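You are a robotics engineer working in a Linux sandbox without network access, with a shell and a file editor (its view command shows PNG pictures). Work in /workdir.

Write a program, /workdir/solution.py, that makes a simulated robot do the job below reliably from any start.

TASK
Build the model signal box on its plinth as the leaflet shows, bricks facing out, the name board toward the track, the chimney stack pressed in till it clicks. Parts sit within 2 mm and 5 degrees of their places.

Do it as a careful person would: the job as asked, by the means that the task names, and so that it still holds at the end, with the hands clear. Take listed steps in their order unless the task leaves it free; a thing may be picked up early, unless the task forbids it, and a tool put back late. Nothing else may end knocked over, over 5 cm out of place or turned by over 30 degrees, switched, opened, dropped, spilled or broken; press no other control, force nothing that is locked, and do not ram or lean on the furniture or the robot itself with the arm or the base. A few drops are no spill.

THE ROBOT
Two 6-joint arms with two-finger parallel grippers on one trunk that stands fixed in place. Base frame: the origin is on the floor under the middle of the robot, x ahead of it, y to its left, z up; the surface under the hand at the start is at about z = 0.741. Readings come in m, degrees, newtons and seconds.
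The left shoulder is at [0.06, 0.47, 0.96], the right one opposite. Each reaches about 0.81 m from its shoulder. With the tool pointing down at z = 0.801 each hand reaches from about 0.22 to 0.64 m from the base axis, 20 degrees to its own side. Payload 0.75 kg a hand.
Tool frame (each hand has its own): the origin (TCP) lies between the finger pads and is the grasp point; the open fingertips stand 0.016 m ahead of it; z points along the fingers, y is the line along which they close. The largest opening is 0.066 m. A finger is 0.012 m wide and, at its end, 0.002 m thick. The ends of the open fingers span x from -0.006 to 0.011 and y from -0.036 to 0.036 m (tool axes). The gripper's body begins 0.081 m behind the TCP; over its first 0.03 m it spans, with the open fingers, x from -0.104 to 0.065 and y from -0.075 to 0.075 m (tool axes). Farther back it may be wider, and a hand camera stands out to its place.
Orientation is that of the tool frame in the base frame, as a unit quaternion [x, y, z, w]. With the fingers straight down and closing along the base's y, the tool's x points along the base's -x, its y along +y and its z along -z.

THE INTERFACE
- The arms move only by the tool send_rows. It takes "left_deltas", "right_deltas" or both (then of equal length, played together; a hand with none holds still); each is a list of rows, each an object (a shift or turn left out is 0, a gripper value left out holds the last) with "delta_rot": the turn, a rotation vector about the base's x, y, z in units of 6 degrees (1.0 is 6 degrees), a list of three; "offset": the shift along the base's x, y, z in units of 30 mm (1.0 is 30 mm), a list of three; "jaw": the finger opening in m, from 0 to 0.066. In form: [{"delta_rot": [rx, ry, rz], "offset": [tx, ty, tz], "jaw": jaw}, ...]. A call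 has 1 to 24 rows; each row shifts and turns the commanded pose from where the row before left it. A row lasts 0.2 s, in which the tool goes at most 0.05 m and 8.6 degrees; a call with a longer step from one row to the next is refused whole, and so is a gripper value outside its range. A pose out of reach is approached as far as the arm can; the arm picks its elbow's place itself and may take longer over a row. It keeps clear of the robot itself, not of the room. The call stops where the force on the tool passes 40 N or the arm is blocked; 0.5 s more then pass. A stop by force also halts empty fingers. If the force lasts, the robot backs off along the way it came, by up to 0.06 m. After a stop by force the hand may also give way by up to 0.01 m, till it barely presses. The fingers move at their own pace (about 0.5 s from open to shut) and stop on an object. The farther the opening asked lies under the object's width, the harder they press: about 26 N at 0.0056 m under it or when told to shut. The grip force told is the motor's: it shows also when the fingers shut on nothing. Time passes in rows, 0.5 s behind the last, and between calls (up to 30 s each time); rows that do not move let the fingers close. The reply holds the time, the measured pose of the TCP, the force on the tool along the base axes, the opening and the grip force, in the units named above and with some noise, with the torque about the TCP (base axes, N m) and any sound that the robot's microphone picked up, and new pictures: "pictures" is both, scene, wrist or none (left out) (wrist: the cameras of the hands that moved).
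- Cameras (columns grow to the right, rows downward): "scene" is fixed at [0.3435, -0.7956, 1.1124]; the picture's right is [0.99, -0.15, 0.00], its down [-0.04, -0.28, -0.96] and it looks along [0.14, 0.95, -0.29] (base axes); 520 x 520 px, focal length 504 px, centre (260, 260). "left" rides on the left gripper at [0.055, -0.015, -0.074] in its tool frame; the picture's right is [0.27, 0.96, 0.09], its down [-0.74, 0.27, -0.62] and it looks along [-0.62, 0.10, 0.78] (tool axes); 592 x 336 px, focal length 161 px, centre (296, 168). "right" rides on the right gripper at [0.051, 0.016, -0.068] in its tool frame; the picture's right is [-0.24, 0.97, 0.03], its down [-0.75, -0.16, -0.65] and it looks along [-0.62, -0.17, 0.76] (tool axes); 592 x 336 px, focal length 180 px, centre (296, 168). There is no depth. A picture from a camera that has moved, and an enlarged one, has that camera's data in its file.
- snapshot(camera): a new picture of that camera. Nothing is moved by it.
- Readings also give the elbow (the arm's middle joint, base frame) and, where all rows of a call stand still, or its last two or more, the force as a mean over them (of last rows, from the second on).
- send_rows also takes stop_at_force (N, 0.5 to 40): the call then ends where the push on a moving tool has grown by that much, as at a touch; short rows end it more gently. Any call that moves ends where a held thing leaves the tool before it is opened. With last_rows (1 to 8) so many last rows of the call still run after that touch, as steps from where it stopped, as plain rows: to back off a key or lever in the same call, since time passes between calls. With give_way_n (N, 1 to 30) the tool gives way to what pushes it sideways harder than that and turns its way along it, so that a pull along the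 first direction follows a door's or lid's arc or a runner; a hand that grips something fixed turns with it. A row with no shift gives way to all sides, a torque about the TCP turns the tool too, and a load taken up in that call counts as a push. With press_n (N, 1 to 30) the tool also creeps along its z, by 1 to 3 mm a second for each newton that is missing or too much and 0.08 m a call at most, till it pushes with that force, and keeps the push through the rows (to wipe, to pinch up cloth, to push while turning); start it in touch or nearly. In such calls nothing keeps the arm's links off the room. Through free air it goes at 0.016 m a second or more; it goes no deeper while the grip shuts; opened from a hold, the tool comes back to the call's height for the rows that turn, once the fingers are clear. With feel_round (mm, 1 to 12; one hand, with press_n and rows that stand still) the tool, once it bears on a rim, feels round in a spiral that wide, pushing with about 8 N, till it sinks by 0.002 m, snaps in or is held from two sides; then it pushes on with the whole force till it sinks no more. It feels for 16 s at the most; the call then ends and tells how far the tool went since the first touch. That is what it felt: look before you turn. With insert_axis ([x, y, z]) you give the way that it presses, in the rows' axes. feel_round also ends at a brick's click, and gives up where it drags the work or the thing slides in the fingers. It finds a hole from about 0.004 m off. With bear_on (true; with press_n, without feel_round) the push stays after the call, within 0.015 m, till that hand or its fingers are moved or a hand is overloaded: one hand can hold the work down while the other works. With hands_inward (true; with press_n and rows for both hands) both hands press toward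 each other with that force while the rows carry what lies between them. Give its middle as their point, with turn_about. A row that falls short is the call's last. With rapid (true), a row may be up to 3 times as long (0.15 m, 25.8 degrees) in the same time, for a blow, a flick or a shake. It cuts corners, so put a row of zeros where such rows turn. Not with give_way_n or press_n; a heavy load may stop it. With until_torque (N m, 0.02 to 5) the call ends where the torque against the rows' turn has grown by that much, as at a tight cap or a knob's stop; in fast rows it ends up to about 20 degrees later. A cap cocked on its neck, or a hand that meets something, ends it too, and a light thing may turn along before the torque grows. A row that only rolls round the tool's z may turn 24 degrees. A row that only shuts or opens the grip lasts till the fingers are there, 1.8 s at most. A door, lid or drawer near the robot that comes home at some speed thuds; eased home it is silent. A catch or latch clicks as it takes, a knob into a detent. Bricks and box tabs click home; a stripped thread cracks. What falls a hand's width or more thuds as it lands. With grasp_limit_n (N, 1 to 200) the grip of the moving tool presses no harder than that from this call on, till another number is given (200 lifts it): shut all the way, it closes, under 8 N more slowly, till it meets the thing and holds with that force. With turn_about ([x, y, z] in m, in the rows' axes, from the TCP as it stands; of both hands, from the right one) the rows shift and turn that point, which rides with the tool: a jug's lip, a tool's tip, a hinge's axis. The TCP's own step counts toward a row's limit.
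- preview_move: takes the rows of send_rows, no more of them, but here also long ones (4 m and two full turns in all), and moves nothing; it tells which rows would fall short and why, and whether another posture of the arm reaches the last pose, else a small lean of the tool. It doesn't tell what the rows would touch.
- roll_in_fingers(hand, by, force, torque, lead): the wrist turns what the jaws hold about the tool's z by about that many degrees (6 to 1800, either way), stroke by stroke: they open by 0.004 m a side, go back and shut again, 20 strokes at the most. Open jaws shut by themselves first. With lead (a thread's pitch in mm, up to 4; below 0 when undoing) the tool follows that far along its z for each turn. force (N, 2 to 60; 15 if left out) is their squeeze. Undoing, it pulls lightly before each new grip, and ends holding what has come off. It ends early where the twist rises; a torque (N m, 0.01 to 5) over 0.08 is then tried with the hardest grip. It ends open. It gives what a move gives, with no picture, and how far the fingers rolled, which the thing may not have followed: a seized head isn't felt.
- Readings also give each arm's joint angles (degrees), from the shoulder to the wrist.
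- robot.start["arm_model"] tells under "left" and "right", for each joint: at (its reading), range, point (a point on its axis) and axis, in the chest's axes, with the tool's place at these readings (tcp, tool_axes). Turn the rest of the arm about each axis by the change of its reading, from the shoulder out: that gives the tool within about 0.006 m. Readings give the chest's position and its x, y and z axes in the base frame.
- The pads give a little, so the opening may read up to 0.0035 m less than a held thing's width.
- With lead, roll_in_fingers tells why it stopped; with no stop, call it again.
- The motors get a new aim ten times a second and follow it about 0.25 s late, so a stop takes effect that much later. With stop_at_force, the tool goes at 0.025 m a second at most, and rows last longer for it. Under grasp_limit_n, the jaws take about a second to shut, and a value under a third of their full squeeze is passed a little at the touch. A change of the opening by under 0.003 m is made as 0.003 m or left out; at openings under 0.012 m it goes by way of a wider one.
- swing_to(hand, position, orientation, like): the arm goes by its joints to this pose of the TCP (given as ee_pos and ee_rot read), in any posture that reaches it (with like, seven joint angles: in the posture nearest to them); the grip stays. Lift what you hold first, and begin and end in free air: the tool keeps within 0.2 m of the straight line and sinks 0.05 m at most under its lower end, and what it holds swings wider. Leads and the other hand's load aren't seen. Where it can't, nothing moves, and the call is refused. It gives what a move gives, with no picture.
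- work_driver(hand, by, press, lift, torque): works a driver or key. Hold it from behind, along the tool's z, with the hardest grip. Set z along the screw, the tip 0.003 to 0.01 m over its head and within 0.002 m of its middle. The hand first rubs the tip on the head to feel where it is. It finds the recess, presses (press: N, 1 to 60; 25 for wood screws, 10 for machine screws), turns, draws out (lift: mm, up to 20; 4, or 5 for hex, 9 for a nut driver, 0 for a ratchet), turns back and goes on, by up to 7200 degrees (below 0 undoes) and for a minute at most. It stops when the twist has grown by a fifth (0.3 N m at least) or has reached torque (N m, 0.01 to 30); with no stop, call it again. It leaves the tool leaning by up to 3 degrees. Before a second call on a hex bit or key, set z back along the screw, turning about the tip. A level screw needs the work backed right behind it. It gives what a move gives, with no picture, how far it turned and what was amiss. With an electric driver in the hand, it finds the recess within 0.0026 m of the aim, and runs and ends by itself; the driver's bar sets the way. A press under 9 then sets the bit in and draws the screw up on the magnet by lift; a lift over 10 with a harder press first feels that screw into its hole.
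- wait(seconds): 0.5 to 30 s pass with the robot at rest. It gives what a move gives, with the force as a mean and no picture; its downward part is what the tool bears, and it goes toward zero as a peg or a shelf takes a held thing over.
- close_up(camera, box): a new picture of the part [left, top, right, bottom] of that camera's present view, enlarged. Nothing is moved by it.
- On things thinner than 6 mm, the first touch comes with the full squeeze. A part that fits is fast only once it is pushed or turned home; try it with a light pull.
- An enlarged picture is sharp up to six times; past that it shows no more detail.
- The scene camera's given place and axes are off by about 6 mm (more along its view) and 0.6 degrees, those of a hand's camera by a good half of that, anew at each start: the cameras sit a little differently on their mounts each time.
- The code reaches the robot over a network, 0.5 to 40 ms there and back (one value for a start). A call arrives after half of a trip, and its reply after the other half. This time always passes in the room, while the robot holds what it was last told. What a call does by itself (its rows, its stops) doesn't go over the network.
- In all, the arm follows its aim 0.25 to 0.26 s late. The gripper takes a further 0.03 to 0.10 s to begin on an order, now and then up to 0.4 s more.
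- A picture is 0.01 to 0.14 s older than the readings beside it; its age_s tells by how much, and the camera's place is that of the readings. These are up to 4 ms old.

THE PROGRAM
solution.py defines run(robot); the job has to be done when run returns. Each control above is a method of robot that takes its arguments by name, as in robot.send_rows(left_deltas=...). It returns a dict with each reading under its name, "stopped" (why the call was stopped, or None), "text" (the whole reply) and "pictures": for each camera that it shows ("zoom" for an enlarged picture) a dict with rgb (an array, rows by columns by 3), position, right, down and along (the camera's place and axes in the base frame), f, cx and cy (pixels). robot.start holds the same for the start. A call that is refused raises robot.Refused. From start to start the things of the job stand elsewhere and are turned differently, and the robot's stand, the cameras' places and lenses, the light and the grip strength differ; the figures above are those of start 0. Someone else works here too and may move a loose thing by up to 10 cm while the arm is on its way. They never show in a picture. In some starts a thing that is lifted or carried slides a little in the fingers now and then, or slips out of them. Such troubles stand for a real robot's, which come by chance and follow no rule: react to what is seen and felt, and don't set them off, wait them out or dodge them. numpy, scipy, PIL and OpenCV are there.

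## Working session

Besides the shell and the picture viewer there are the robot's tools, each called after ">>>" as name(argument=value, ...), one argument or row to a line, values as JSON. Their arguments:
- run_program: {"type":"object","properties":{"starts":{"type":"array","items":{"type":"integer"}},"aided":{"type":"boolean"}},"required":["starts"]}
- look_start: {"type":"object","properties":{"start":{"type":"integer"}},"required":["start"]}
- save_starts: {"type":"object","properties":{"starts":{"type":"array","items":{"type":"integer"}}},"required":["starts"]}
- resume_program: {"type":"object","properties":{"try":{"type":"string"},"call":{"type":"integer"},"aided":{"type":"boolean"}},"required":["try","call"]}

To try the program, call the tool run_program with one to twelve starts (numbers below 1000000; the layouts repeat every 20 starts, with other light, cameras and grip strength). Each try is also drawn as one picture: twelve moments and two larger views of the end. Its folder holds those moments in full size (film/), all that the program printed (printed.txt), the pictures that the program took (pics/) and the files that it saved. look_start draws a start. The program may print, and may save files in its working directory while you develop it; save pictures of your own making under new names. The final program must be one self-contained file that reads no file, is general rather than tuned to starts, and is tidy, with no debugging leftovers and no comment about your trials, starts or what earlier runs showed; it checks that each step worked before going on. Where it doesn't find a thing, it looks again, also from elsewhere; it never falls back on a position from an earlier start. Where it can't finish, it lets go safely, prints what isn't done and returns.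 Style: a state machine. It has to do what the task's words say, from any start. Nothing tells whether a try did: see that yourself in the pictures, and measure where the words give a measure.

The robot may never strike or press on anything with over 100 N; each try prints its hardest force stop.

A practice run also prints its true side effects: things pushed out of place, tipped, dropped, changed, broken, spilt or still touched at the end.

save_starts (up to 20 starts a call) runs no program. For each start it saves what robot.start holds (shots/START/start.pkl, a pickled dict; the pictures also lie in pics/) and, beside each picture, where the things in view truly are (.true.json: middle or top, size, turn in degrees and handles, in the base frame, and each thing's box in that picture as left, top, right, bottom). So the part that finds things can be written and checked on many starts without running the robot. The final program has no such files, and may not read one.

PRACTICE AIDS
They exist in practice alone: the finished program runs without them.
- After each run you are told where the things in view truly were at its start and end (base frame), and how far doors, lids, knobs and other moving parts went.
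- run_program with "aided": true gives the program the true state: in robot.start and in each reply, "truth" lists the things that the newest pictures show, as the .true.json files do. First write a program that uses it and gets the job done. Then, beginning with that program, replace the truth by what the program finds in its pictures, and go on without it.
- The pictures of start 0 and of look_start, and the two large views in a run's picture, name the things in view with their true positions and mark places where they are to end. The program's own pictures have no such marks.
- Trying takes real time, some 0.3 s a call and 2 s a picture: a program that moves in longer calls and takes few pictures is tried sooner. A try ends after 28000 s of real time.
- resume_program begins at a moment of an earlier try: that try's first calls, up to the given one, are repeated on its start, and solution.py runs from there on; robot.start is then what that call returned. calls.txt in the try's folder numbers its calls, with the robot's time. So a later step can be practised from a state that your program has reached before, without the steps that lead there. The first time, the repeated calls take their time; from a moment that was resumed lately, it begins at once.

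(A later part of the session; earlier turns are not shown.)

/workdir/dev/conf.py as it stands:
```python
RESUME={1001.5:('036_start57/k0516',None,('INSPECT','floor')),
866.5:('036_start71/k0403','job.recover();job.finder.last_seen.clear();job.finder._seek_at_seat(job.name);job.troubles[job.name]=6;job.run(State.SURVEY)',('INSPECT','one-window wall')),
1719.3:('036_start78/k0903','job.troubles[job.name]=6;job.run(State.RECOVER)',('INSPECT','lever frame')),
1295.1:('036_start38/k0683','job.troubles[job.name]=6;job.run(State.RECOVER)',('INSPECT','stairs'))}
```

>>> resume_program(
  try="036_start78",
  call=903,
)

```text
start 78: the program ran to its end; ended at 3045 s after 592 calls; force stops 0; side effects: none; picture: runs/040_start78/film.png
truly, at the start (base frame, m): two-window wall middle [0.474, 0.316, 0.774], turned -97.0 degrees; flue wall middle [0.408, 0.324, 0.774], turned -97.0 degrees; door wall middle [0.341, 0.369, 0.774], turned -97.0 degrees; one-window wall middle [0.345, 0.296, 0.774], turned -102.0 degrees; socketed floor middle [0.479, 0.178, 0.759], turned -9.0 degrees; lever frame middle [0.332, -0.075, 0.768], turned 89.0 degrees; model stove middle [0.369, -0.152, 0.77], turned -69.0 degrees; model desk middle [0.196, -0.124, 0.753], turned -151.0 degrees; glazed cabin middle [0.433, -0.089, 0.775], turned 135.0 degrees; slate roof middle [0.457, 0.05, 0.767], turned -81.0 degrees; green stair unit middle [0.416, -0.172, 0.779], turned 176.0 degrees; brick chimney stack middle [0.414, 0.501, 0.748], turned 137.0 degrees; signal box plinth middle [0.341, 0.113, 0.781], turned -97.0 degrees; signal box kit board middle [0.381, 0.108, 0.751], turned -97.0 degrees; blue plug middle [0.499, 0.514, 0.748], turned 83.0 degrees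; red plug middle [0.575, 0.505, 0.748], turned 83.0 degrees
truly, at the end (base frame, m): two-window wall middle [0.358, 0.118, 0.787], turned -104.0 degrees; flue wall middle [0.394, 0.109, 0.787], turned 76.0 degrees; door wall middle [0.386, 0.157, 0.787], turned 166.0 degrees; one-window wall middle [0.365, 0.071, 0.787], turned -14.0 degrees; socketed floor middle [0.376, 0.114, 0.811], turned -104.0 degrees; lever frame middle [0.332, -0.075, 0.768], turned 89.0 degrees; model stove middle [0.392, 0.14, 0.831], turned -104.0 degrees; model desk middle [0.382, 0.098, 0.824], turned 76.0 degrees; glazed cabin middle [0.433, -0.089, 0.775], turned 135.0 degrees; slate roof middle [0.457, 0.049, 0.767], turned -81.0 degrees; green stair unit middle [0.359, 0.045, 0.786], turned -104.0 degrees; brick chimney stack middle [0.414, 0.501, 0.748], turned 137.0 degrees; green t-shirt middle [0.461, -0.414, 0.773], its own corners (two of the hem, then the upper outer ends) [[0.54, -0.419, 0.743], [0.468, -0.419, 0.743], [0.424, -0.311, 0.743], [0.507, -0.497, 0.743]], the middle of its top edge [0.381, -0.382, 0.747], 20% lying open
INSERT: the stove does not go in
INSERT: the stove does not go in
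In place: stove
```

>>> resume_program(
  try="036_start38",
  call=683,
)

```text
start 38: the program ran to its end; ended at 2096 s after 311 calls; force stops 0; side effects: none; picture: runs/041_start38/film.png
truly, at the start (base frame, m): two-window wall middle [0.474, 0.316, 0.774], turned -97.0 degrees; flue wall middle [0.408, 0.324, 0.774], turned -97.0 degrees; door wall middle [0.341, 0.369, 0.774], turned -97.0 degrees; one-window wall middle [0.345, 0.296, 0.774], turned -102.0 degrees; socketed floor middle [0.479, 0.178, 0.759], turned -9.0 degrees; lever frame middle [0.332, -0.075, 0.768], turned 89.0 degrees; model stove middle [0.369, -0.152, 0.77], turned -69.0 degrees; model desk middle [0.196, -0.124, 0.753], turned -151.0 degrees; glazed cabin middle [0.433, -0.089, 0.775], turned 135.0 degrees; slate roof middle [0.457, 0.05, 0.767], turned -81.0 degrees; green stair unit middle [0.416, -0.172, 0.779], turned 176.0 degrees; brick chimney stack middle [0.414, 0.501, 0.748], turned 137.0 degrees; signal box plinth middle [0.341, 0.113, 0.781], turned -97.0 degrees; signal box kit board middle [0.381, 0.108, 0.751], turned -97.0 degrees; blue plug middle [0.5, 0.514, 0.748], turned 83.0 degrees; red plug middle [0.575, 0.505, 0.748], turned 83.0 degrees
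truly, at the end (base frame, m): two-window wall middle [0.338, 0.133, 0.787], turned -97.0 degrees; flue wall middle [0.374, 0.13, 0.787], turned 83.0 degrees; door wall middle [0.361, 0.175, 0.787], turned 173.0 degrees; one-window wall middle [0.35, 0.088, 0.787], turned -7.0 degrees; socketed floor middle [0.356, 0.131, 0.811], turned -97.0 degrees; lever frame middle [0.332, -0.075, 0.768], turned 89.0 degrees; model stove middle [0.369, -0.152, 0.77], turned -68.0 degrees; model desk middle [0.196, -0.124, 0.753], turned -151.0 degrees; glazed cabin middle [0.433, -0.089, 0.775], turned 135.0 degrees; slate roof middle [0.457, 0.05, 0.767], turned -81.0 degrees; green stair unit middle [0.416, -0.172, 0.779], turned 176.0 degrees; brick chimney stack middle [0.414, 0.501, 0.748], turned 137.0 degrees; green t-shirt middle [0.461, -0.414, 0.774], its own corners (two of the hem, then the upper outer ends) [[0.54, -0.419, 0.743], [0.468, -0.419, 0.743], [0.424, -0.311, 0.743], [0.507, -0.497, 0.743]], the middle of its top edge [0.381, -0.382, 0.747], 20% lying open
In place: floor
```

```bash
cd /workdir; grep -vE "  slide|stock|lower|^#[0-9]+ slid" runs/040_start78/trace.txt | cut -c1-175 | head -75
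```

```text
#903 STATE RECOVER stove t 0 cpu 0 MB 145
#911 STATE SURVEY stove t 13 cpu 1 MB 165
#926 seek stove stove -0.15 -0.15 [92.43 -169.96 -9.67]
#926 seek stove stove -0.45 -0.45 [132.27 -189.01 -3.37]
#926 seek stove stove -0.54 -0.54 [90.48 -179.19 -9.22]
#1004 seek stove stove -0.23 -0.23 [165.41 -170.96 -5.24]
#1004 seek stove stove -0.41 -0.41 [349.56 -144.88 -1.30]
#1004 seek stove stove -0.33 -0.33 [244.55 -160.28 -0.98]
#1094 seek stove stove -0.12 -0.12 [-81.17 -191.46 -8.82]
#1094 seek stove stove -0.62 -0.62 [-49.62 -192.10 8.71]
#1094 seek stove stove -0.26 -0.26 [3.65 -188.47 -14.43]
#1106 at seat stove 1.19 [-0.53 -0.57 11.06 99.39 9.10 77.01]
#1113 STATE INSPECT stove t 428 cpu 79 MB 398
#1120 inspect stove stove 1.40 [0.05 -0.05 0.08 0.04 0.20 -0.05]
#1120 ===== stove left 12.93 lean 37.93 cant 33.58 [2.15 -1.53 15.07]
#1120 STATE PICK stove t 460 cpu 101 MB 410
#1124 refine stove 0.78 0.50 [0.81 -0.37 -0.24 -0.91 0.30 -0.62]
#1127 refine stove 0.82 0.62 [-0.26 0.09 0.24 -0.13 -0.33 -0.02]
#1132 light 11.20 3.60
#1133 closed 10.40 11.52
#1137 measure 0.75 [0.77 0.71] 0.46 [0.10 -0.37 0.65 -0.19 0.79 0.43]
#1137 grip vs plan [-0.22 2.00 0.20 11.83 5.51 -1.39] askew 0.82 26.70
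#1137 STATE CARRY stove t 497 cpu 102 MB 410
#1139 carry Way 3.52
#1139 STATE INSERT stove t 499 cpu 103 MB 410
#1141 watcher [75.88 46.40 36.59 -28.70 78.35 82.03] [16.18 -126.50 277.98]
#1143 -- attempt 0 (1, 1) 0.00 2
#1144    go [24.70 -8.45 7.91 0.93] togo [0.73 1.99] depths [-17.47 -19.21 -19.13 -20.87] err [1.51 0.18 -0.49] Fz 3.70
#1145    go [17.08 -8.28 7.86 0.63] togo [2.95 2.24] depths [-9.88 -11.59 -11.52 -13.23] err [-0.74 -0.04 -1.11] Fz 4.00
#1148 measure 0.75 [0.88 0.62 0.68] 0.50 [0.06 0.19 -0.19 -0.69 -0.66 -0.62]
#1148    SEEN [16.84 -7.58 7.45 1.32] togo [3.85 2.94] depths [-9.75 -11.31 -11.31 -12.87] Fz 4.00
#1149    go [13.76 -8.19 7.81 0.49] togo [2.82 2.99] depths [-6.57 -8.27 -8.20 -9.89] err [-0.63 -0.79 -0.43] Fz 4.70
#1150    go [11.08 -8.34 7.93 0.39] togo [2.97 2.51] depths [-3.86 -5.59 -5.51 -7.24] err [-0.79 -0.28 -0.61] Fz 4.90
#1151    go [10.76 -8.22 8.04 0.37] togo [2.00 2.64] depths [-3.54 -5.24 -5.21 -6.91] err [0.19 -0.42 1.06] Fz 3.90
#1152    go [6.39 -7.85 7.94 0.81] togo [2.74 1.51] depths [0.78 -0.84 -0.88 -2.50] err [-0.51 0.66 0.40] Fz 4.10
#1153    go [5.76 -8.02 7.71 0.48] togo [2.46 2.51] depths [1.40 -0.26 -0.20 -1.86] err [-0.27 -0.30 0.57] Fz 4.20
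#1154    go [5.74 -8.65 7.70 0.83] togo [0.88 0.58] depths [1.48 -0.30 -0.13 -1.91] err [-1.25 -1.00 1.76] Fz 8.00
#1155    go [5.72 -8.43 7.71 0.80] togo [0.53 -0.05] depths [1.49 -0.25 -0.13 -1.86] err [-1.65 -0.96 1.81] Fz 8.40
#1156    go [5.61 -8.43 7.71 0.80] togo [0.66 -0.24] depths [1.59 -0.15 -0.02 -1.76] err [-2.34 -1.04 1.71] Fz 7.80
#1157    go [5.78 -8.20 7.72 0.76] togo [-0.31 -0.74] depths [1.40 -0.29 -0.22 -1.91] err [-2.00 -0.72 1.98] Fz 8.70
#1160 measure 0.72 [0.67 0.78 0.65] 0.55 [-0.06 -0.36 -0.08 0.61 -0.21 -1.89]
#1160    SEEN [5.43 -8.32 5.78 0.85] togo [0.55 1.57] depths [1.57 -0.15 0.36 -1.36] Fz 8.70
#1161    go [6.83 -7.62 7.67 0.72] togo [-1.07 -1.42] depths [0.29 -1.29 -1.32 -2.89] err [0.67 0.99 3.01] Fz -7.80
#1164 measure 0.70 [0.77 0.66 0.60] 0.52 [-0.29 -0.09 -0.18 -0.23 0.14 0.04]
#1164    SEEN [7.08 -7.68 7.76 1.10] togo [-0.86 -1.20] depths [0.06 -1.52 -1.57 -3.15] Fz -7.80
#1165    go [35.25 -7.74 7.85 0.90] togo [3.30 1.15] depths [-28.10 -29.70 -29.75 -31.34] err [-1.07 1.01 2.06] Fz -7.30
#1165 -- attempt 1 (1, 1) 0.00 2
#1166    go [26.75 -7.58 7.73 0.77] togo [2.14 0.64] depths [-19.63 -21.20 -21.25 -22.81] err [0.07 1.52 1.56] Fz 4.30
#1167    go [18.21 -7.82 7.98 0.48] togo [1.67 1.88] depths [-11.04 -12.65 -12.70 -14.32] err [0.52 0.33 0.01] Fz 4.40
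#1170 measure 0.68 [0.82 0.57 0.58] 0.55 [0.33 0.62 -0.03 -0.44 -0.32 2.10]
#1170    SEEN [18.21 -7.31 10.04 0.48] togo [2.81 1.68] depths [-10.89 -12.40 -12.98 -14.48] Fz 4.40
#1171    go [13.49 -8.29 8.18 0.71] togo [3.91 2.42] depths [-6.25 -7.96 -7.96 -9.67] err [-1.69 -0.23 -0.70] Fz 3.40
#1172    go [11.75 -8.30 8.05 0.58] togo [2.78 2.88] depths [-4.53 -6.24 -6.21 -7.92] err [-0.57 -0.68 0.06] Fz 3.60
#1173    go [9.59 -8.30 8.03 0.58] togo [2.62 2.39] depths [-2.37 -4.08 -4.05 -5.76] err [-0.42 -0.19 -0.10] Fz 4.90
#1174    go [5.54 -8.29 7.86 0.56] togo [2.14 2.83] depths [1.67 -0.05 0.03 -1.69] err [0.05 -0.63 -0.45] Fz 6.00
#1175    go [5.40 -8.43 7.83 0.76] togo [1.20 0.40] depths [1.82 0.08 0.18 -1.56] err [-1.58 -0.81 1.68] Fz 10.10
#1176    go [5.40 -8.49 7.76 0.72] togo [0.81 0.10] depths [1.82 0.06 0.19 -1.56] err [-2.00 -1.01 1.83] Fz 9.10
#1177    go [5.55 -8.26 7.77 0.68] togo [-0.07 -1.01] depths [1.64 -0.06 0.02 -1.69] err [-1.82 -0.25 1.98] Fz 9.80
#1178    go [5.54 -8.30 7.84 0.86] togo [-0.23 -1.28] depths [1.66 -0.05 0.02 -1.69] err [-1.91 -0.09 1.80] Fz 8.70
#1181 measure 0.69 [0.69 0.70 0.62] 0.53 [-0.29 -0.61 -0.06 0.41 0.15 -2.06]
#1181    SEEN [5.55 -8.65 5.70 1.34] togo [0.35 1.40] depths [1.47 -0.31 0.26 -1.52] Fz 8.70
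#1182    go [6.53 -7.72 7.72 0.68] togo [-0.31 -0.14] depths [0.60 -0.99 -1.01 -2.61] err [-0.08 -0.28 2.61] Fz -5.90
#1183    go [6.53 -8.24 7.77 0.72] togo [-0.43 -0.05] depths [0.66 -1.04 -0.96 -2.66] err [-0.10 -0.59 1.74] Fz 4.20
#1184    go [6.48 -8.03 7.90 0.57] togo [-0.54 -0.24] depths [0.70 -0.96 -0.95 -2.61] err [-0.10 -0.67 1.75] Fz 6.90
#1185    go [6.63 -8.01 7.98 0.40] togo [-1.14 -0.50] depths [0.56 -1.10 -1.11 -2.76] err [0.38 -0.57 1.95] Fz 9.20
#1188 measure 0.71 [0.81 0.70 0.55] 0.57 [0.02 0.06 -0.23 0.23 0.57 -0.11]
#1188    SEEN [6.72 -8.56 7.87 0.84] togo [-0.49 0.68] depths [0.51 -1.26 -1.14 -2.90] Fz 9.20
#1189    go [33.72 -7.82 8.21 0.61] togo [2.52 1.38] depths [-26.53 -28.14 -28.24 -29.85] err [-0.31 0.81 0.53] Fz -6.40
#1189 -- attempt 2 (1, -1) 0.00 2
#1190    go [28.73 8.79 7.81 -0.52] togo [2.43 4.33] depths [-21.48 -23.30 -23.11 -24.93] err [-0.23 2.11 3.54] Fz -6.50
#1191    go [16.71 8.10 7.90 -0.44] togo [2.89 1.70] depths [-9.52 -11.20 -11.17 -12.84] err [-0.70 -0.51 -1.48] Fz 4.60
#1194 measure 0.72 [0.68 0.76 0.65] 0.51 [0.20 0.53 -0.23 0.52 0.20 2.69]
#1194    SEEN [16.78 7.74 10.67 -0.75] togo [4.32 1.57] depths [-9.35 -10.94 -11.57 -13.16] Fz 4.60
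#1195    go [13.26 8.04 8.25 -0.85] togo [2.29 1.90] depths [-6.04 -7.70 -7.76 -9.42] err [-0.06 -0.27 -0.93] Fz 4.70
#1196    go [10.25 7.74 8.18 -0.57] togo [2.02 2.13] depths [-3.06 -4.66 -4.77 -6.37] err [0.18 -0.06 -1.45] Fz 3.60
```

```bash
cd /workdir; ls -l --time-style=full-iso runs/039_start71/trace.txt runs/040_start78/trace.txt runs/041_start38/trace.txt runs/041_start38/film.png | cut -c30-; uptime; ls runs/040_start78/*.jpg | sed 's/.*\///' | tr '\n' ' ' | cut -c1-900
```

```text
447 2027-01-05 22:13:43.375012252 +0000 runs/039_start71/trace.txt
048 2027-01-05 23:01:02.324828448 +0000 runs/040_start78/trace.txt
185 1970-01-01 00:00:00.000000000 +0000 runs/041_start38/film.png
928 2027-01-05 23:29:11.966153067 +0000 runs/041_start38/trace.txt
 05:22:54 up  8:51,  0 users,  load average: 0.00, 0.00, 0.00
v1106_seat.jpg v1113_examine.jpg v1120_examine.jpg v1124_refine.jpg v1127_refine.jpg v1137_held.jpg v1148_held.jpg v1160_held.jpg v1164_held.jpg v1170_held.jpg v1181_held.jpg v1188_held.jpg v1194_held.jpg v1203_held.jpg v1209_held.jpg v1218_held.jpg v1225_held.jpg v1236_held.jpg v1242_held.jpg v1253_held.jpg v1257_held.jpg v1263_held.jpg v1275_held.jpg v1285_held.jpg v1291_held.jpg v1304_held.jpg v1308_held.jpg v1314_held.jpg v1325_held.jpg v1329_held.jpg v1335_held.jpg v1343_held.jpg v1349_held.jpg v1360_held.jpg v1367_held.jpg v1371_held.jpg v1377_held.jpg v1388_held.jpg v1395_held.jpg v1402_held.jpg v1408_held.jpg v1417_held.jpg v1432_examine.jpg v1438_refine.jpg v1441_refine.jpg v1451_held.jpg v1462_held.jpg v1473_held.jpg v1478_held.jpg v1485_seated.jpg 
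```

View /workdir/runs/040_start78/v1160_held.jpg

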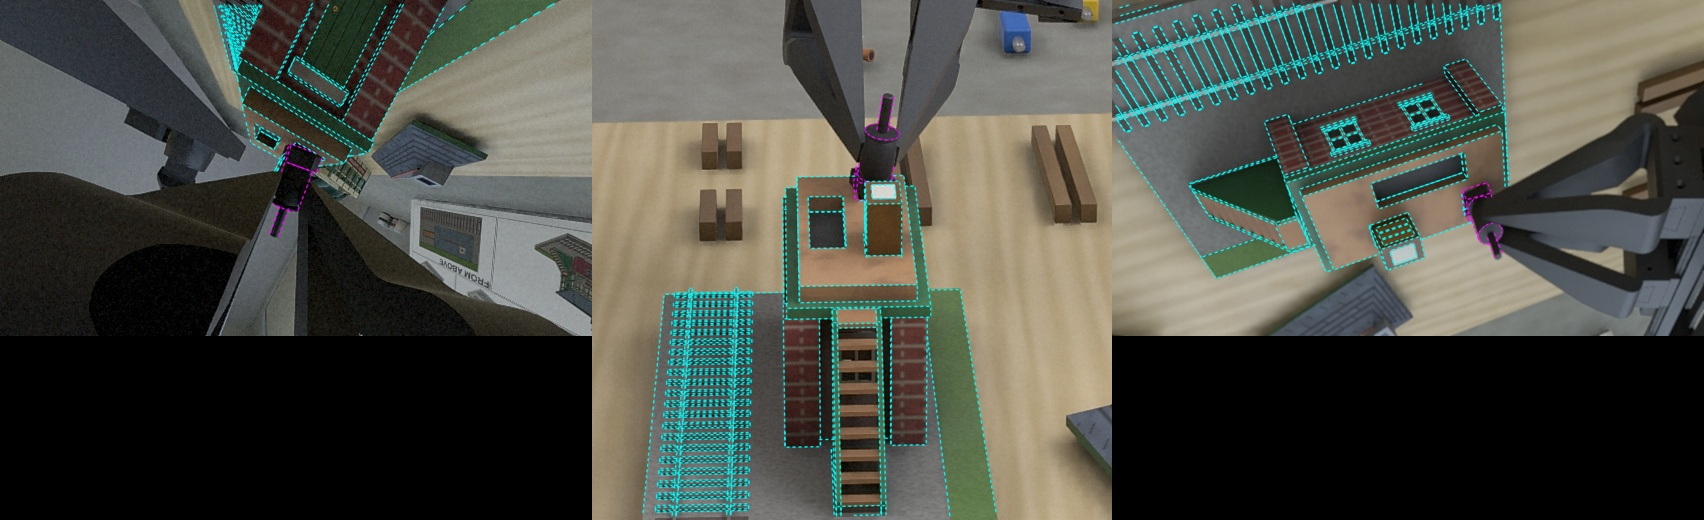

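```bash
cd /workdir && export OMP_NUM_THREADS=1 && python dev/final.py 2>&1 | grep -v UNDEFINED | tail; cp solution.py dev/solution_final3.py; wc solution.py; grep -nE "trace|keep\(|show\(|watch\(|tell\(|pickle|open\(|# dev|truth" solution.py | head; rm -f runs/0{39,40,41}_*/log.pkl
```

```text
once: ['__lt__', 'check', 'finish', 'give_up', 'insert', 'recover']
never loaded: [] ['__init__', '__lt__', 'carry', 'check', 'finish', 'give_up', 'insert', 'recover']
2760 lines; long: 0
  2760  16358 138094 solution.py
```

>>> run_program(
  starts=[98,88,97,84,80],
)

```text
start 98: the program ran to its end; ended at 2314 s after 1215 calls; force stops 0; side effects: none; picture: runs/042_start98/film.png
truly, at the start (base frame, m): two-window wall middle [0.474, 0.316, 0.774], turned -97.0 degrees; flue wall middle [0.408, 0.324, 0.774], turned -97.0 degrees; door wall middle [0.341, 0.369, 0.774], turned -97.0 degrees; one-window wall middle [0.345, 0.296, 0.774], turned -102.0 degrees; socketed floor middle [0.479, 0.178, 0.759], turned -9.0 degrees; lever frame middle [0.332, -0.075, 0.768], turned 89.0 degrees; model stove middle [0.369, -0.152, 0.77], turned -69.0 degrees; model desk middle [0.196, -0.124, 0.753], turned -151.0 degrees; glazed cabin middle [0.433, -0.089, 0.775], turned 135.0 degrees; slate roof middle [0.457, 0.05, 0.767], turned -81.0 degrees; green stair unit middle [0.416, -0.172, 0.779], turned 176.0 degrees; brick chimney stack middle [0.414, 0.501, 0.748], turned 137.0 degrees; signal box plinth middle [0.341, 0.113, 0.781], turned -97.0 degrees; signal box kit board middle [0.381, 0.108, 0.751], turned -97.0 degrees; signal box leaflet middle [0.701, 0.049, 0.879], turned -92.0 degrees; blue plug middle [0.499, 0.514, 0.748],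 turned 83.0 degrees
truly, at the end (base frame, m): two-window wall middle [0.339, 0.132, 0.787], turned -97.0 degrees; flue wall middle [0.375, 0.127, 0.787], turned 83.0 degrees; door wall middle [0.362, 0.173, 0.787], turned 173.0 degrees; one-window wall middle [0.351, 0.085, 0.787], turned -7.0 degrees; socketed floor middle [0.357, 0.129, 0.811], turned -98.0 degrees; lever frame middle [0.349, 0.135, 0.829], turned -98.0 degrees; glazed cabin middle [0.357, 0.129, 0.836], turned -98.0 degrees; slate roof middle [0.356, 0.128, 0.869], turned -98.0 degrees; green stair unit middle [0.347, 0.058, 0.786], turned -97.0 degrees; brick chimney stack middle [0.37, 0.156, 0.894], turned 80.0 degrees; green t-shirt middle [0.461, -0.414, 0.773], its own corners (two of the hem, then the upper outer ends) [[0.54, -0.419, 0.743], [0.468, -0.419, 0.743], [0.424, -0.311, 0.743], [0.507, -0.497, 0.743]], the middle of its top edge [0.381, -0.382, 0.747], 20% lying open
In place: flue wall
In place: two-window wall
In place: one-window wall
In place: door wall
In place: floor
In place: stairs
In place: desk
In place: stove
In place: lever frame
In place: cabin
In place: roof
PRESS: the chimney does not stand in its socket
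In place: chimney
The signal box is built.

start 88: the program ran to its end; ended at 2380 s after 1261 calls; force stops 0; side effects: none; picture: runs/042_start88/film.png
truly, at the start (base frame, m): two-window wall middle [0.55, 0.244, 0.782], turned -86.0 degrees; flue wall middle [0.465, 0.245, 0.782], turned -88.0 degrees; door wall middle [0.389, 0.281, 0.782], turned -88.0 degrees; one-window wall middle [0.406, 0.19, 0.782], turned -83.0 degrees; socketed floor middle [0.576, 0.305, 0.767], turned -84.0 degrees; lever frame middle [0.362, 0.142, 0.776], turned -92.0 degrees; model stove middle [0.305, -0.098, 0.768], turned -164.0 degrees; model desk middle [0.596, -0.064, 0.771], turned -121.0 degrees; glazed cabin middle [0.541, 0.06, 0.783], turned 118.0 degrees; slate roof middle [0.434, -0.188, 0.775], turned -41.0 degrees; green stair unit middle [0.528, -0.235, 0.787], turned 51.0 degrees; brick chimney stack middle [0.337, -0.002, 0.766], turned 73.0 degrees; signal box plinth middle [0.429, 0.019, 0.789], turned -88.0 degrees; signal box kit board middle [0.47, 0.021, 0.758], turned -88.0 degrees
truly, at the end (base frame, m): two-window wall middle [0.417, 0.036, 0.795], turned -90.0 degrees; flue wall middle [0.455, 0.037, 0.795], turned 90.0 degrees; door wall middle [0.435, 0.082, 0.795], turned -179.0 degrees; one-window wall middle [0.435, -0.009, 0.795], turned 0.0 degrees; socketed floor middle [0.434, 0.036, 0.82], turned -90.0 degrees; lever frame middle [0.425, 0.042, 0.839], turned -90.0 degrees; model stove middle [0.443, 0.067, 0.841], turned -179.0 degrees; model desk middle [0.443, 0.023, 0.834], turned -89.0 degrees; glazed cabin middle [0.434, 0.036, 0.846], turned -90.0 degrees; slate roof middle [0.434, 0.036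, 0.88], turned -89.0 degrees; green stair unit middle [0.436, -0.038, 0.795], turned -90.0 degrees; brick chimney stack middle [0.443, 0.067, 0.906], turned -89.0 degrees
In place: flue wall
In place: two-window wall
In place: one-window wall
In place: door wall
In place: floor
In place: stairs
In place: desk
In place: stove
In place: lever frame
In place: cabin
In place: roof
In place: chimney
The signal box is built.

start 97: the program ran to its end; ended at 2834 s after 1434 calls; force stops 0; side effects: none; picture: runs/042_start97/film.png
truly, at the start (base frame, m): two-window wall middle [0.507, 0.234, 0.766], turned -93.0 degrees; flue wall middle [0.454, 0.234, 0.766], turned -90.0 degrees; door wall middle [0.389, 0.264, 0.766], turned -86.0 degrees; one-window wall middle [0.378, 0.195, 0.766], turned -90.0 degrees; socketed floor middle [0.603, 0.148, 0.748], turned 80.0 degrees; lever frame middle [0.313, -0.133, 0.76], turned -8.0 degrees; model stove middle [0.627, -0.229, 0.739], turned -85.0 degrees; model desk middle [0.341, -0.223, 0.755], turned 113.0 degrees; glazed cabin middle [0.532, -0.121, 0.768], turned 19.0 degrees; slate roof middle [0.451, -0.175, 0.759], turned 116.0 degrees; green stair unit middle [0.542, -0.252, 0.772], turned -9.0 degrees; brick chimney stack middle [0.416, 0.188, 0.75], turned 138.0 degrees; signal box plinth middle [0.409, 0.005, 0.773], turned -90.0 degrees; signal box kit board middle [0.451, 0.005, 0.742], turned -90.0 degrees; blue plug middle [0.522, 0.422, 0.739], turned 90.0 degrees
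truly, at the end (base frame, m): two-window wall middle [0.383, 0.025, 0.78], turned -87.0 degrees; flue wall middle [0.421, 0.027, 0.78], turned 93.0 degrees; door wall middle [0.398, 0.072, 0.78], turned -177.0 degrees; one-window wall middle [0.404, -0.02, 0.78], turned 3.0 degrees; socketed floor middle [0.402, 0.026, 0.806], turned -87.0 degrees; lever frame middle [0.393, 0.031, 0.824], turned -87.0 degrees; model desk middle [0.412, 0.014, 0.82], turned -87.0 degrees; glazed cabin middle [0.403, 0.027, 0.832], turned -87.0 degrees; slate roof middle [0.403, 0.027, 0.866], turned -87.0 degrees; green stair unit middle [0.406, -0.049, 0.779], turned -87.0 degrees; brick chimney stack middle [0.411, 0.059, 0.893], turned -177.0 degrees
In place: flue wall
In place: two-window wall
In place: one-window wall
In place: door wall
PICK: the fingers did not close on the floor
INSPECT: the floor is not where it was
In place: floor
In place: stairs
In place: desk
In place: stove
In place: lever frame
In place: cabin
In place: roof
In place: chimney
The signal box is built.

start 84: the program ran to its end; ended at 2458 s after 1262 calls; force stops 0; side effects: none; picture: runs/042_start84/film.png
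truly, at the start (base frame, m): two-window wall middle [0.562, 0.221, 0.778], turned -93.0 degrees; flue wall middle [0.491, 0.224, 0.778], turned -93.0 degrees; door wall middle [0.416, 0.267, 0.778], turned -93.0 degrees; one-window wall middle [0.412, 0.188, 0.778], turned -93.0 degrees; socketed floor middle [0.622, 0.081, 0.762], turned -163.0 degrees; lever frame middle [0.309, -0.241, 0.768], turned -180.0 degrees; model stove middle [0.569, -0.264, 0.774], turned 176.0 degrees; model desk middle [0.304, -0.182, 0.756], turned 151.0 degrees; glazed cabin middle [0.589, -0.18, 0.779], turned -91.0 degrees; slate roof middle [0.442, -0.285, 0.771], turned 83.0 degrees; green stair unit middle [0.527, -0.288, 0.783], turned -168.0 degrees; brick chimney stack middle [0.339, 0.227, 0.757], turned 177.0 degrees; signal box plinth middle [0.436, -0.005, 0.785], turned -93.0 degrees; signal box kit board middle [0.478, -0.007, 0.754], turned -93.0 degrees
truly, at the end (base frame, m): two-window wall middle [0.432, 0.016, 0.792], turned -93.0 degrees; flue wall middle [0.471, 0.014, 0.792], turned 87.0 degrees; door wall middle [0.453, 0.063, 0.792], turned 177.0 degrees; one-window wall middle [0.447, -0.031, 0.792], turned -4.0 degrees; socketed floor middle [0.451, 0.016, 0.818], turned -94.0 degrees; lever frame middle [0.442, 0.023, 0.837], turned -93.0 degrees; model stove middle [0.462, 0.046, 0.839], turned 176.0 degrees; model desk middle [0.46, 0.002, 0.832], turned 86.0 degrees; glazed cabin middle [0.451, 0.016, 0.844], turned -94.0 degrees; slate roof middle [0.451, 0.015, 0.879], turned -94.0 degrees; green stair unit middle [0.446, -0.061, 0.791], turned -93.0 degrees; brick chimney stack middle [0.463, 0.046, 0.906], turned 176.0 degrees
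In place: flue wall
In place: two-window wall
In place: one-window wall
In place: door wall
In place: floor
In place: stairs
In place: desk
In place: stove
In place: lever frame
In place: cabin
In place: roof
In place: chimney
The signal box is built.

start 80: the program ran to its end; ended at 2394 s after 1230 calls; force stops 0; side effects: none; picture: runs/042_start80/film.png
truly, at the start (base frame, m): two-window wall middle [0.499, 0.246, 0.775], turned -92.0 degrees; flue wall middle [0.448, 0.242, 0.775], turned -90.0 degrees; door wall middle [0.371, 0.282, 0.775], turned -90.0 degrees; one-window wall middle [0.371, 0.202, 0.775], turned -90.0 degrees; socketed floor middle [0.55, 0.013, 0.759], turned 7.0 degrees; lever frame middle [0.606, -0.184, 0.764], turned -4.0 degrees; model stove middle [0.559, -0.236, 0.771], turned 85.0 degrees; model desk middle [0.282, -0.226, 0.753], turned -4.0 degrees; glazed cabin middle [0.33, -0.154, 0.776], turned 83.0 degrees; slate roof middle [0.446, -0.192, 0.768], turned 78.0 degrees; green stair unit middle [0.509, -0.269, 0.78], turned 114.0 degrees; brick chimney stack middle [0.553, -0.057, 0.758], turned 103.0 degrees; signal box plinth middle [0.403, 0.008, 0.782], turned -90.0 degrees; signal box kit board middle [0.446, 0.008, 0.751], turned -90.0 degrees; blue plug middle [0.516, 0.426, 0.747], turned 90.0 degrees
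truly, at the end (base frame, m): two-window wall middle [0.399, 0.031, 0.789], turned -90.0 degrees; flue wall middle [0.439, 0.03, 0.789], turned 90.0 degrees; door wall middle [0.419, 0.078, 0.789], turned 180.0 degrees; one-window wall middle [0.419, -0.017, 0.789], turned 0.0 degrees; socketed floor middle [0.418, 0.031, 0.815], turned -90.0 degrees; lever frame middle [0.409, 0.037, 0.835], turned -91.0 degrees; model stove middle [0.427, 0.062, 0.837], turned 180.0 degrees; model desk middle [0.427, 0.017, 0.83], turned 90.0 degrees; glazed cabin middle [0.418, 0.031, 0.842], turned -90.0 degrees; slate roof middle [0.417, 0.031, 0.877], turned -90.0 degrees; green stair unit middle [0.418, -0.047, 0.788], turned -90.0 degrees; brick chimney stack middle [0.427, 0.063, 0.904], turned -90.0 degrees
In place: flue wall
PICK: the two-window wall is no longer where it was
In place: two-window wall
In place: one-window wall
In place: door wall
In place: floor
In place: stairs
In place: desk
In place: stove
In place: lever frame
In place: cabin
In place: roof
In place: chimney
The signal box is built.
```

View /workdir/runs/042_start98/film.png

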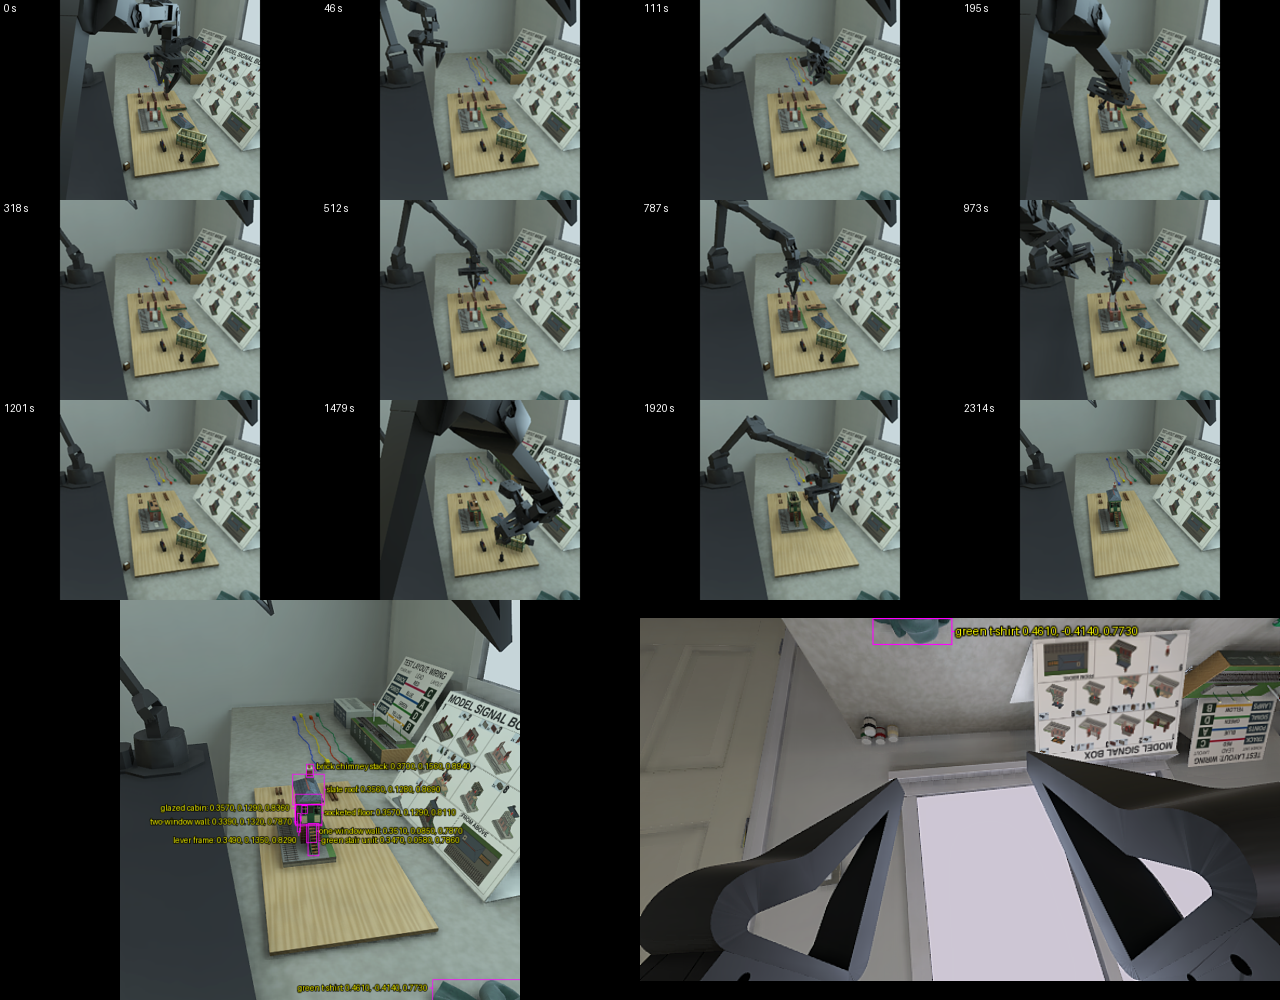

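```bash
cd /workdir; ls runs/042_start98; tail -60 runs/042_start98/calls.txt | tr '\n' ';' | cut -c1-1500
```

```text
calls.txt
film
film.png
pics
printed.txt
solution.py
1156 2155.9 s send_rows;1157 2158.2 s send_rows;1158 2158.3 s close_up;1159 2158.3 s close_up;1160 2158.4 s close_up;1161 2174.1 s send_rows;1162 2176.7 s send_rows;1163 2182.3 s send_rows;1164 2184.3 s send_rows;1165 2185.0 s send_rows;1166 2185.8 s send_rows;1167 2185.8 s close_up;1168 2185.9 s close_up;1169 2186.9 s close_up;1170 2187.0 s close_up;1171 2192.8 s send_rows;1172 2193.6 s send_rows;1173 2193.6 s close_up;1174 2199.4 s send_rows;1175 2200.2 s send_rows;1176 2205.8 s send_rows;1177 2207.6 s send_rows;1178 2207.6 s close_up;1179 2218.3 s close_up;1180 2224.2 s send_rows;1181 2225.7 s send_rows;1182 2231.0 s send_rows;1183 2231.0 s close_up;1184 2236.4 s send_rows;1185 2242.1 s send_rows;1186 2245.4 s send_rows;1187 2245.5 s close_up;1188 2252.2 s send_rows;1189 2255.6 s send_rows;1190 2261.2 s send_rows;1191 2263.2 s send_rows;1192 2269.2 s send_rows;1193 2271.8 s send_rows;1194 2274.1 s send_rows;1195 2274.2 s close_up;1196 2274.2 s close_up;1197 2274.3 s close_up;1198 2277.5 s send_rows;1199 2279.7 s send_rows;1200 2281.6 s send_rows;1201 2283.2 s send_rows;1202 2284.9 s send_rows;1203 2286.7 s send_rows;1204 2288.4 s send_rows;1205 2289.4 s send_rows;1206 2291.5 s send_rows;1207 2293.5 s send_rows;1208 2294.6 s send_rows;1209 2294.7 s close_up;1210 2294.7 s close_up;1211 2294.8 s close_up;1212 2304.2 s send_rows;1213 2306.7 s send_rows;1214 2312.4 s send_rows;1215 2314.3 s send_rows;
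```

>>> run_program(
  starts=[81,82,83,85,86,89],
)

```text
start 81: the program ran to its end; ended at 2234 s after 1160 calls; force stops 0; side effects: none; picture: runs/043_start81/film.png
truly, at the start (base frame, m): two-window wall middle [0.527, 0.234, 0.774], turned -80.0 degrees; flue wall middle [0.477, 0.25, 0.774], turned -90.0 degrees; door wall middle [0.404, 0.288, 0.774], turned -90.0 degrees; one-window wall middle [0.403, 0.213, 0.774], turned -90.0 degrees; socketed floor middle [0.549, -0.009, 0.759], turned -51.0 degrees; lever frame middle [0.465, -0.238, 0.768], turned 34.0 degrees; model stove middle [0.353, -0.071, 0.77], turned -116.0 degrees; model desk middle [0.356, -0.19, 0.763], turned 71.0 degrees; glazed cabin middle [0.58, -0.151, 0.775], turned -99.0 degrees; slate roof middle [0.463, -0.136, 0.767], turned -102.0 degrees; green stair unit middle [0.552, -0.234, 0.779], turned -165.0 degrees; brick chimney stack middle [0.316, 0.037, 0.747], turned -12.0 degrees; signal box plinth middle [0.433, 0.028, 0.781], turned -90.0 degrees; signal box kit board middle [0.474, 0.028, 0.75], turned -90.0 degrees; blue plug middle [0.547, 0.444, 0.747], turned 90.0 degrees; red plug middle [0.623, 0.444, 0.747], turned 90.0 degrees
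truly, at the end (base frame, m): two-window wall middle [0.429, 0.046, 0.787], turned -91.0 degrees; flue wall middle [0.467, 0.045, 0.787], turned 89.0 degrees; door wall middle [0.448, 0.09, 0.787], turned 179.0 degrees; one-window wall middle [0.447, 0.001, 0.787], turned -1.0 degrees; socketed floor middle [0.448, 0.045, 0.812], turned -90.0 degrees; lever frame middle [0.439, 0.051, 0.83], turned -89.0 degrees; model stove middle [0.456, 0.076, 0.833], turned -91.0 degrees; model desk middle [0.457, 0.032, 0.826], turned -91.0 degrees; glazed cabin middle [0.448, 0.045, 0.837], turned -90.0 degrees; slate roof middle [0.448, 0.045, 0.871], turned -90.0 degrees; green stair unit middle [0.447, -0.028, 0.786], turned -91.0 degrees; brick chimney stack middle [0.457, 0.075, 0.897], turned 90.0 degrees
In place: flue wall
In place: two-window wall
In place: one-window wall
In place: door wall
In place: floor
In place: stairs
In place: desk
In place: stove
In place: lever frame
In place: cabin
In place: roof
In place: chimney
The signal box is built.

start 82: the program ran to its end; ended at 3038 s after 1582 calls; force stops 0; side effects: none; picture: runs/043_start82/film.png
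truly, at the start (base frame, m): two-window wall middle [0.528, 0.211, 0.767], turned -97.0 degrees; flue wall middle [0.461, 0.219, 0.767], turned -97.0 degrees; door wall middle [0.403, 0.253, 0.767], turned -89.0 degrees; one-window wall middle [0.383, 0.19, 0.767], turned -97.0 degrees; socketed floor middle [0.512, -0.024, 0.752], turned 69.0 degrees; lever frame middle [0.57, 0.089, 0.761], turned 43.0 degrees; model stove middle [0.267, -0.034, 0.74], turned 167.0 degrees; model desk middle [0.279, 0.03, 0.74], turned -140.0 degrees; glazed cabin middle [0.517, -0.174, 0.768], turned -143.0 degrees; slate roof middle [0.399, -0.185, 0.76], turned -68.0 degrees; green stair unit middle [0.463, -0.256, 0.772], turned 77.0 degrees; brick chimney stack middle [0.608, 0.149, 0.74], turned 58.0 degrees; signal box plinth middle [0.393, 0.004, 0.774], turned -97.0 degrees; signal box kit board middle [0.433, -0.001, 0.743], turned -97.0 degrees; blue plug middle [0.551, 0.405, 0.74], turned 83.0 degrees
truly, at the end (base frame, m): two-window wall middle [0.391, 0.026, 0.78], turned -96.0 degrees; flue wall middle [0.429, 0.022, 0.78], turned 84.0 degrees; door wall middle [0.414, 0.07, 0.78], turned 174.0 degrees; one-window wall middle [0.404, -0.02, 0.78], turned -6.0 degrees; socketed floor middle [0.408, 0.024, 0.805], turned -96.0 degrees; lever frame middle [0.4, 0.031, 0.823], turned -96.0 degrees; model stove middle [0.42, 0.054, 0.826], turned -96.0 degrees; glazed cabin middle [0.408, 0.024, 0.83], turned -96.0 degrees; slate roof middle [0.408, 0.024, 0.864], turned -96.0 degrees; green stair unit middle [0.402, -0.048, 0.779], turned -97.0 degrees; brick chimney stack middle [0.421, 0.053, 0.889], turned 85.0 degrees
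In place: flue wall
In place: two-window wall
In place: one-window wall
In place: door wall
In place: floor
In place: stairs
In place: desk
In place: stove
INSERT: the lever frame does not go in
In place: lever frame
In place: cabin
In place: roof
In place: chimney
The signal box is built.

start 83: the program ran to its end; ended at 2307 s after 1187 calls; force stops 0; side effects: none; picture: runs/043_start83/film.png
truly, at the start (base frame, m): two-window wall middle [0.461, 0.147, 0.767], turned -75.0 degrees; flue wall middle [0.42, 0.14, 0.767], turned -88.0 degrees; door wall middle [0.344, 0.176, 0.767], turned -88.0 degrees; one-window wall middle [0.322, 0.092, 0.767], turned -102.0 degrees; socketed floor middle [0.511, 0.045, 0.752], turned 36.0 degrees; lever frame middle [0.297, 0.005, 0.761], turned -77.0 degrees; model stove middle [0.44, -0.364, 0.763], turned 153.0 degrees; model desk middle [0.303, -0.149, 0.756], turned -93.0 degrees; glazed cabin middle [0.561, -0.265, 0.768], turned 127.0 degrees; slate roof middle [0.393, -0.271, 0.76], turned 4.0 degrees; green stair unit middle [0.508, -0.324, 0.772], turned -44.0 degrees; brick chimney stack middle [0.26, -0.107, 0.74], turned -90.0 degrees; signal box plinth middle [0.385, -0.088, 0.774], turned -88.0 degrees; green t-shirt middle [0.586, -0.591, 0.765], its own corners (two of the hem, then the upper outer ends) [[0.664, -0.583, 0.735], [0.593, -0.594, 0.735], [0.533, -0.494, 0.734], [0.643, -0.665, 0.734]], the middle of its top edge [0.501, -0.571, 0.738], 20% lying open; signal box kit board middle [0.426, -0.086, 0.743], turned -88.0 degrees; signal box leaflet middle [0.764, -0.07, 0.86], turned -90.0 degrees
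truly, at the end (base frame, m): two-window wall middle [0.379, -0.068, 0.78], turned -88.0 degrees; flue wall middle [0.417, -0.066, 0.78], turned 92.0 degrees; door wall middle [0.396, -0.02, 0.78], turned -178.0 degrees; one-window wall middle [0.399, -0.112, 0.78], turned 2.0 degrees; socketed floor middle [0.398, -0.066, 0.806], turned -88.0 degrees; lever frame middle [0.388, -0.061, 0.824], turned -88.0 degrees; model stove middle [0.405, -0.035, 0.827], turned 2.0 degrees; model desk middle [0.407, -0.079, 0.82], turned 92.0 degrees; glazed cabin middle [0.398, -0.066, 0.832], turned -88.0 degrees; slate roof middle [0.398, -0.066, 0.866], turned -88.0 degrees; green stair unit middle [0.4, -0.141, 0.78], turned -88.0 degrees; brick chimney stack middle [0.406, -0.034, 0.892], turned -178.0 degrees
In place: flue wall
In place: two-window wall
In place: one-window wall
In place: door wall
In place: floor
In place: stairs
In place: desk
In place: stove
In place: lever frame
In place: cabin
In place: roof
In place: chimney
The signal box is built.

start 85: the program ran to its end; ended at 2511 s after 1313 calls; force stops 0; side effects: none; picture: runs/043_start85/film.png
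truly, at the start (base frame, m): two-window wall middle [0.524, 0.175, 0.782], turned -102.0 degrees; flue wall middle [0.474, 0.194, 0.782], turned -90.0 degrees; door wall middle [0.4, 0.233, 0.782], turned -90.0 degrees; one-window wall middle [0.399, 0.156, 0.782], turned -90.0 degrees; socketed floor middle [0.588, -0.007, 0.767], turned 84.0 degrees; lever frame middle [0.31, -0.018, 0.765], turned 77.0 degrees; model stove middle [0.344, -0.267, 0.778], turned 135.0 degrees; model desk middle [0.356, -0.156, 0.771], turned -13.0 degrees; glazed cabin middle [0.574, -0.234, 0.783], turned -49.0 degrees; slate roof middle [0.448, -0.256, 0.775], turned 10.0 degrees; green stair unit middle [0.544, -0.317, 0.787], turned 126.0 degrees; brick chimney stack middle [0.452, 0.234, 0.766], turned 9.0 degrees; signal box plinth middle [0.429, -0.032, 0.789], turned -90.0 degrees; signal box kit board middle [0.47, -0.032, 0.758], turned -90.0 degrees; blue plug middle [0.544, 0.384, 0.755], turned 90.0 degrees
truly, at the end (base frame, m): two-window wall middle [0.423, -0.012, 0.795], turned -91.0 degrees; flue wall middle [0.461, -0.013, 0.795], turned 89.0 degrees; door wall middle [0.442, 0.033, 0.795], turned 179.0 degrees; one-window wall middle [0.44, -0.058, 0.795], turned -1.0 degrees; socketed floor middle [0.441, -0.012, 0.821], turned -91.0 degrees; lever frame middle [0.432, -0.007, 0.839], turned -91.0 degrees; model stove middle [0.45, 0.018, 0.842], turned -1.0 degrees; model desk middle [0.45, -0.026, 0.835], turned -91.0 degrees; glazed cabin middle [0.441, -0.013, 0.847], turned -91.0 degrees; slate roof middle [0.441, -0.013, 0.881], turned -91.0 degrees; green stair unit middle [0.439, -0.087, 0.795], turned -91.0 degrees; brick chimney stack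 middle [0.451, 0.017, 0.907], turned 90.0 degrees
In place: flue wall
In place: two-window wall
In place: one-window wall
In place: door wall
PICK: the floor is no longer where it was
INSPECT: the floor is not where it was
In place: floor
In place: stairs
In place: desk
In place: stove
In place: lever frame
In place: cabin
In place: roof
In place: chimney
The signal box is built.

start 86: the program ran to its end; ended at 2486 s after 1285 calls; force stops 0; side effects: none; picture: runs/043_start86/film.png
truly, at the start (base frame, m): two-window wall middle [0.591, 0.149, 0.779], turned -96.0 degrees; flue wall middle [0.506, 0.157, 0.779], turned -94.0 degrees; door wall middle [0.433, 0.201, 0.779], turned -94.0 degrees; one-window wall middle [0.428, 0.123, 0.779], turned -94.0 degrees; socketed floor middle [0.56, -0.026, 0.764], turned -98.0 degrees; lever frame middle [0.313, -0.041, 0.751], turned 67.0 degrees; model stove middle [0.585, -0.105, 0.775], turned -58.0 degrees; model desk middle [0.572, -0.319, 0.768], turned 149.0 degrees; glazed cabin middle [0.574, -0.201, 0.78], turned -91.0 degrees; slate roof middle [0.441, -0.312, 0.772], turned 28.0 degrees; green stair unit middle [0.519, -0.351, 0.784], turned 96.0 degrees; brick chimney stack middle [0.54, 0.209, 0.762], turned 167.0 degrees; signal box plinth middle [0.446, -0.07, 0.786], turned -94.0 degrees; signal box kit board middle [0.488, -0.073, 0.755], turned -94.0 degrees; blue plug middle [0.588, 0.338, 0.751], turned 86.0 degrees; red plug middle [0.664, 0.333, 0.751], turned 86.0 degrees
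truly, at the end (base frame, m): two-window wall middle [0.445, -0.05, 0.793], turned -95.0 degrees; flue wall middle [0.484, -0.053, 0.793], turned 85.0 degrees; door wall middle [0.467, -0.005, 0.793], turned 175.0 degrees; one-window wall middle [0.46, -0.098, 0.793], turned -5.0 degrees; socketed floor middle [0.463, -0.052, 0.818], turned -94.0 degrees; lever frame middle [0.454, -0.046, 0.837], turned -94.0 degrees; model stove middle [0.474, -0.021, 0.84], turned -4.0 degrees; model desk middle [0.471, -0.066, 0.833], turned -94.0 degrees; glazed cabin middle [0.463, -0.052, 0.845], turned -95.0 degrees; slate roof middle [0.464, -0.052, 0.88], turned -95.0 degrees; green stair unit middle [0.458, -0.127, 0.792], turned -95.0 degrees; brick chimney stack middle [0.476, -0.021, 0.906], turned 176.0 degrees
PICK: the fingers did not close on the flue wall
PICK: the fingers did not close on the flue wall
In place: flue wall
In place: two-window wall
In place: one-window wall
In place: door wall
In place: floor
In place: stairs
In place: desk
In place: stove
In place: lever frame
In place: cabin
In place: roof
In place: chimney
The signal box is built.

start 89: the program ran to its end; ended at 2463 s after 1294 calls; force stops 0; side effects: none; picture: runs/043_start89/film.png
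truly, at the start (base frame, m): two-window wall middle [0.545, 0.225, 0.766], turned -87.0 degrees; flue wall middle [0.478, 0.222, 0.766], turned -87.0 degrees; door wall middle [0.403, 0.256, 0.766], turned -87.0 degrees; one-window wall middle [0.405, 0.198, 0.766], turned -86.0 degrees; socketed floor middle [0.584, 0.052, 0.751], turned -89.0 degrees; lever frame middle [0.358, 0.035, 0.76], turned 16.0 degrees; model stove middle [0.334, -0.07, 0.752], turned -85.0 degrees; model desk middle [0.346, -0.205, 0.745], turned -45.0 degrees; glazed cabin middle [0.607, -0.118, 0.767], turned 89.0 degrees; slate roof middle [0.514, -0.16, 0.759], turned 92.0 degrees; green stair unit middle [0.55, -0.274, 0.77], turned -44.0 degrees; brick chimney stack middle [0.357, 0.271, 0.75], turned -110.0 degrees; signal box plinth middle [0.446, 0.0, 0.772], turned -87.0 degrees; signal box kit board middle [0.486, 0.002, 0.742], turned -87.0 degrees
truly, at the end (base frame, m): two-window wall middle [0.444, 0.011, 0.779], turned -89.0 degrees; flue wall middle [0.481, 0.013, 0.779], turned 91.0 degrees; door wall middle [0.461, 0.056, 0.779], turned -178.0 degrees; one-window wall middle [0.463, -0.033, 0.779], turned 1.0 degrees; socketed floor middle [0.461, 0.011, 0.803], turned -89.0 degrees; lever frame middle [0.452, 0.017, 0.822], turned -89.0 degrees; model stove middle [0.469, 0.041, 0.824], turned -89.0 degrees; model desk middle [0.47, -0.002, 0.817], turned -89.0 degrees; glazed cabin middle [0.461, 0.012, 0.829], turned -89.0 degrees; slate roof middle [0.461, 0.012, 0.862], turned -89.0 degrees; green stair unit middle [0.463, -0.061, 0.778], turned -88.0 degrees; brick chimney stack middle [0.47, 0.042, 0.887], turned 91.0 degrees
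In place: flue wall
In place: two-window wall
In place: one-window wall
In place: door wall
In place: floor
In place: stairs
In place: desk
In place: stove
In place: lever frame
In place: cabin
In place: roof
In place: chimney
The signal box is built.
```

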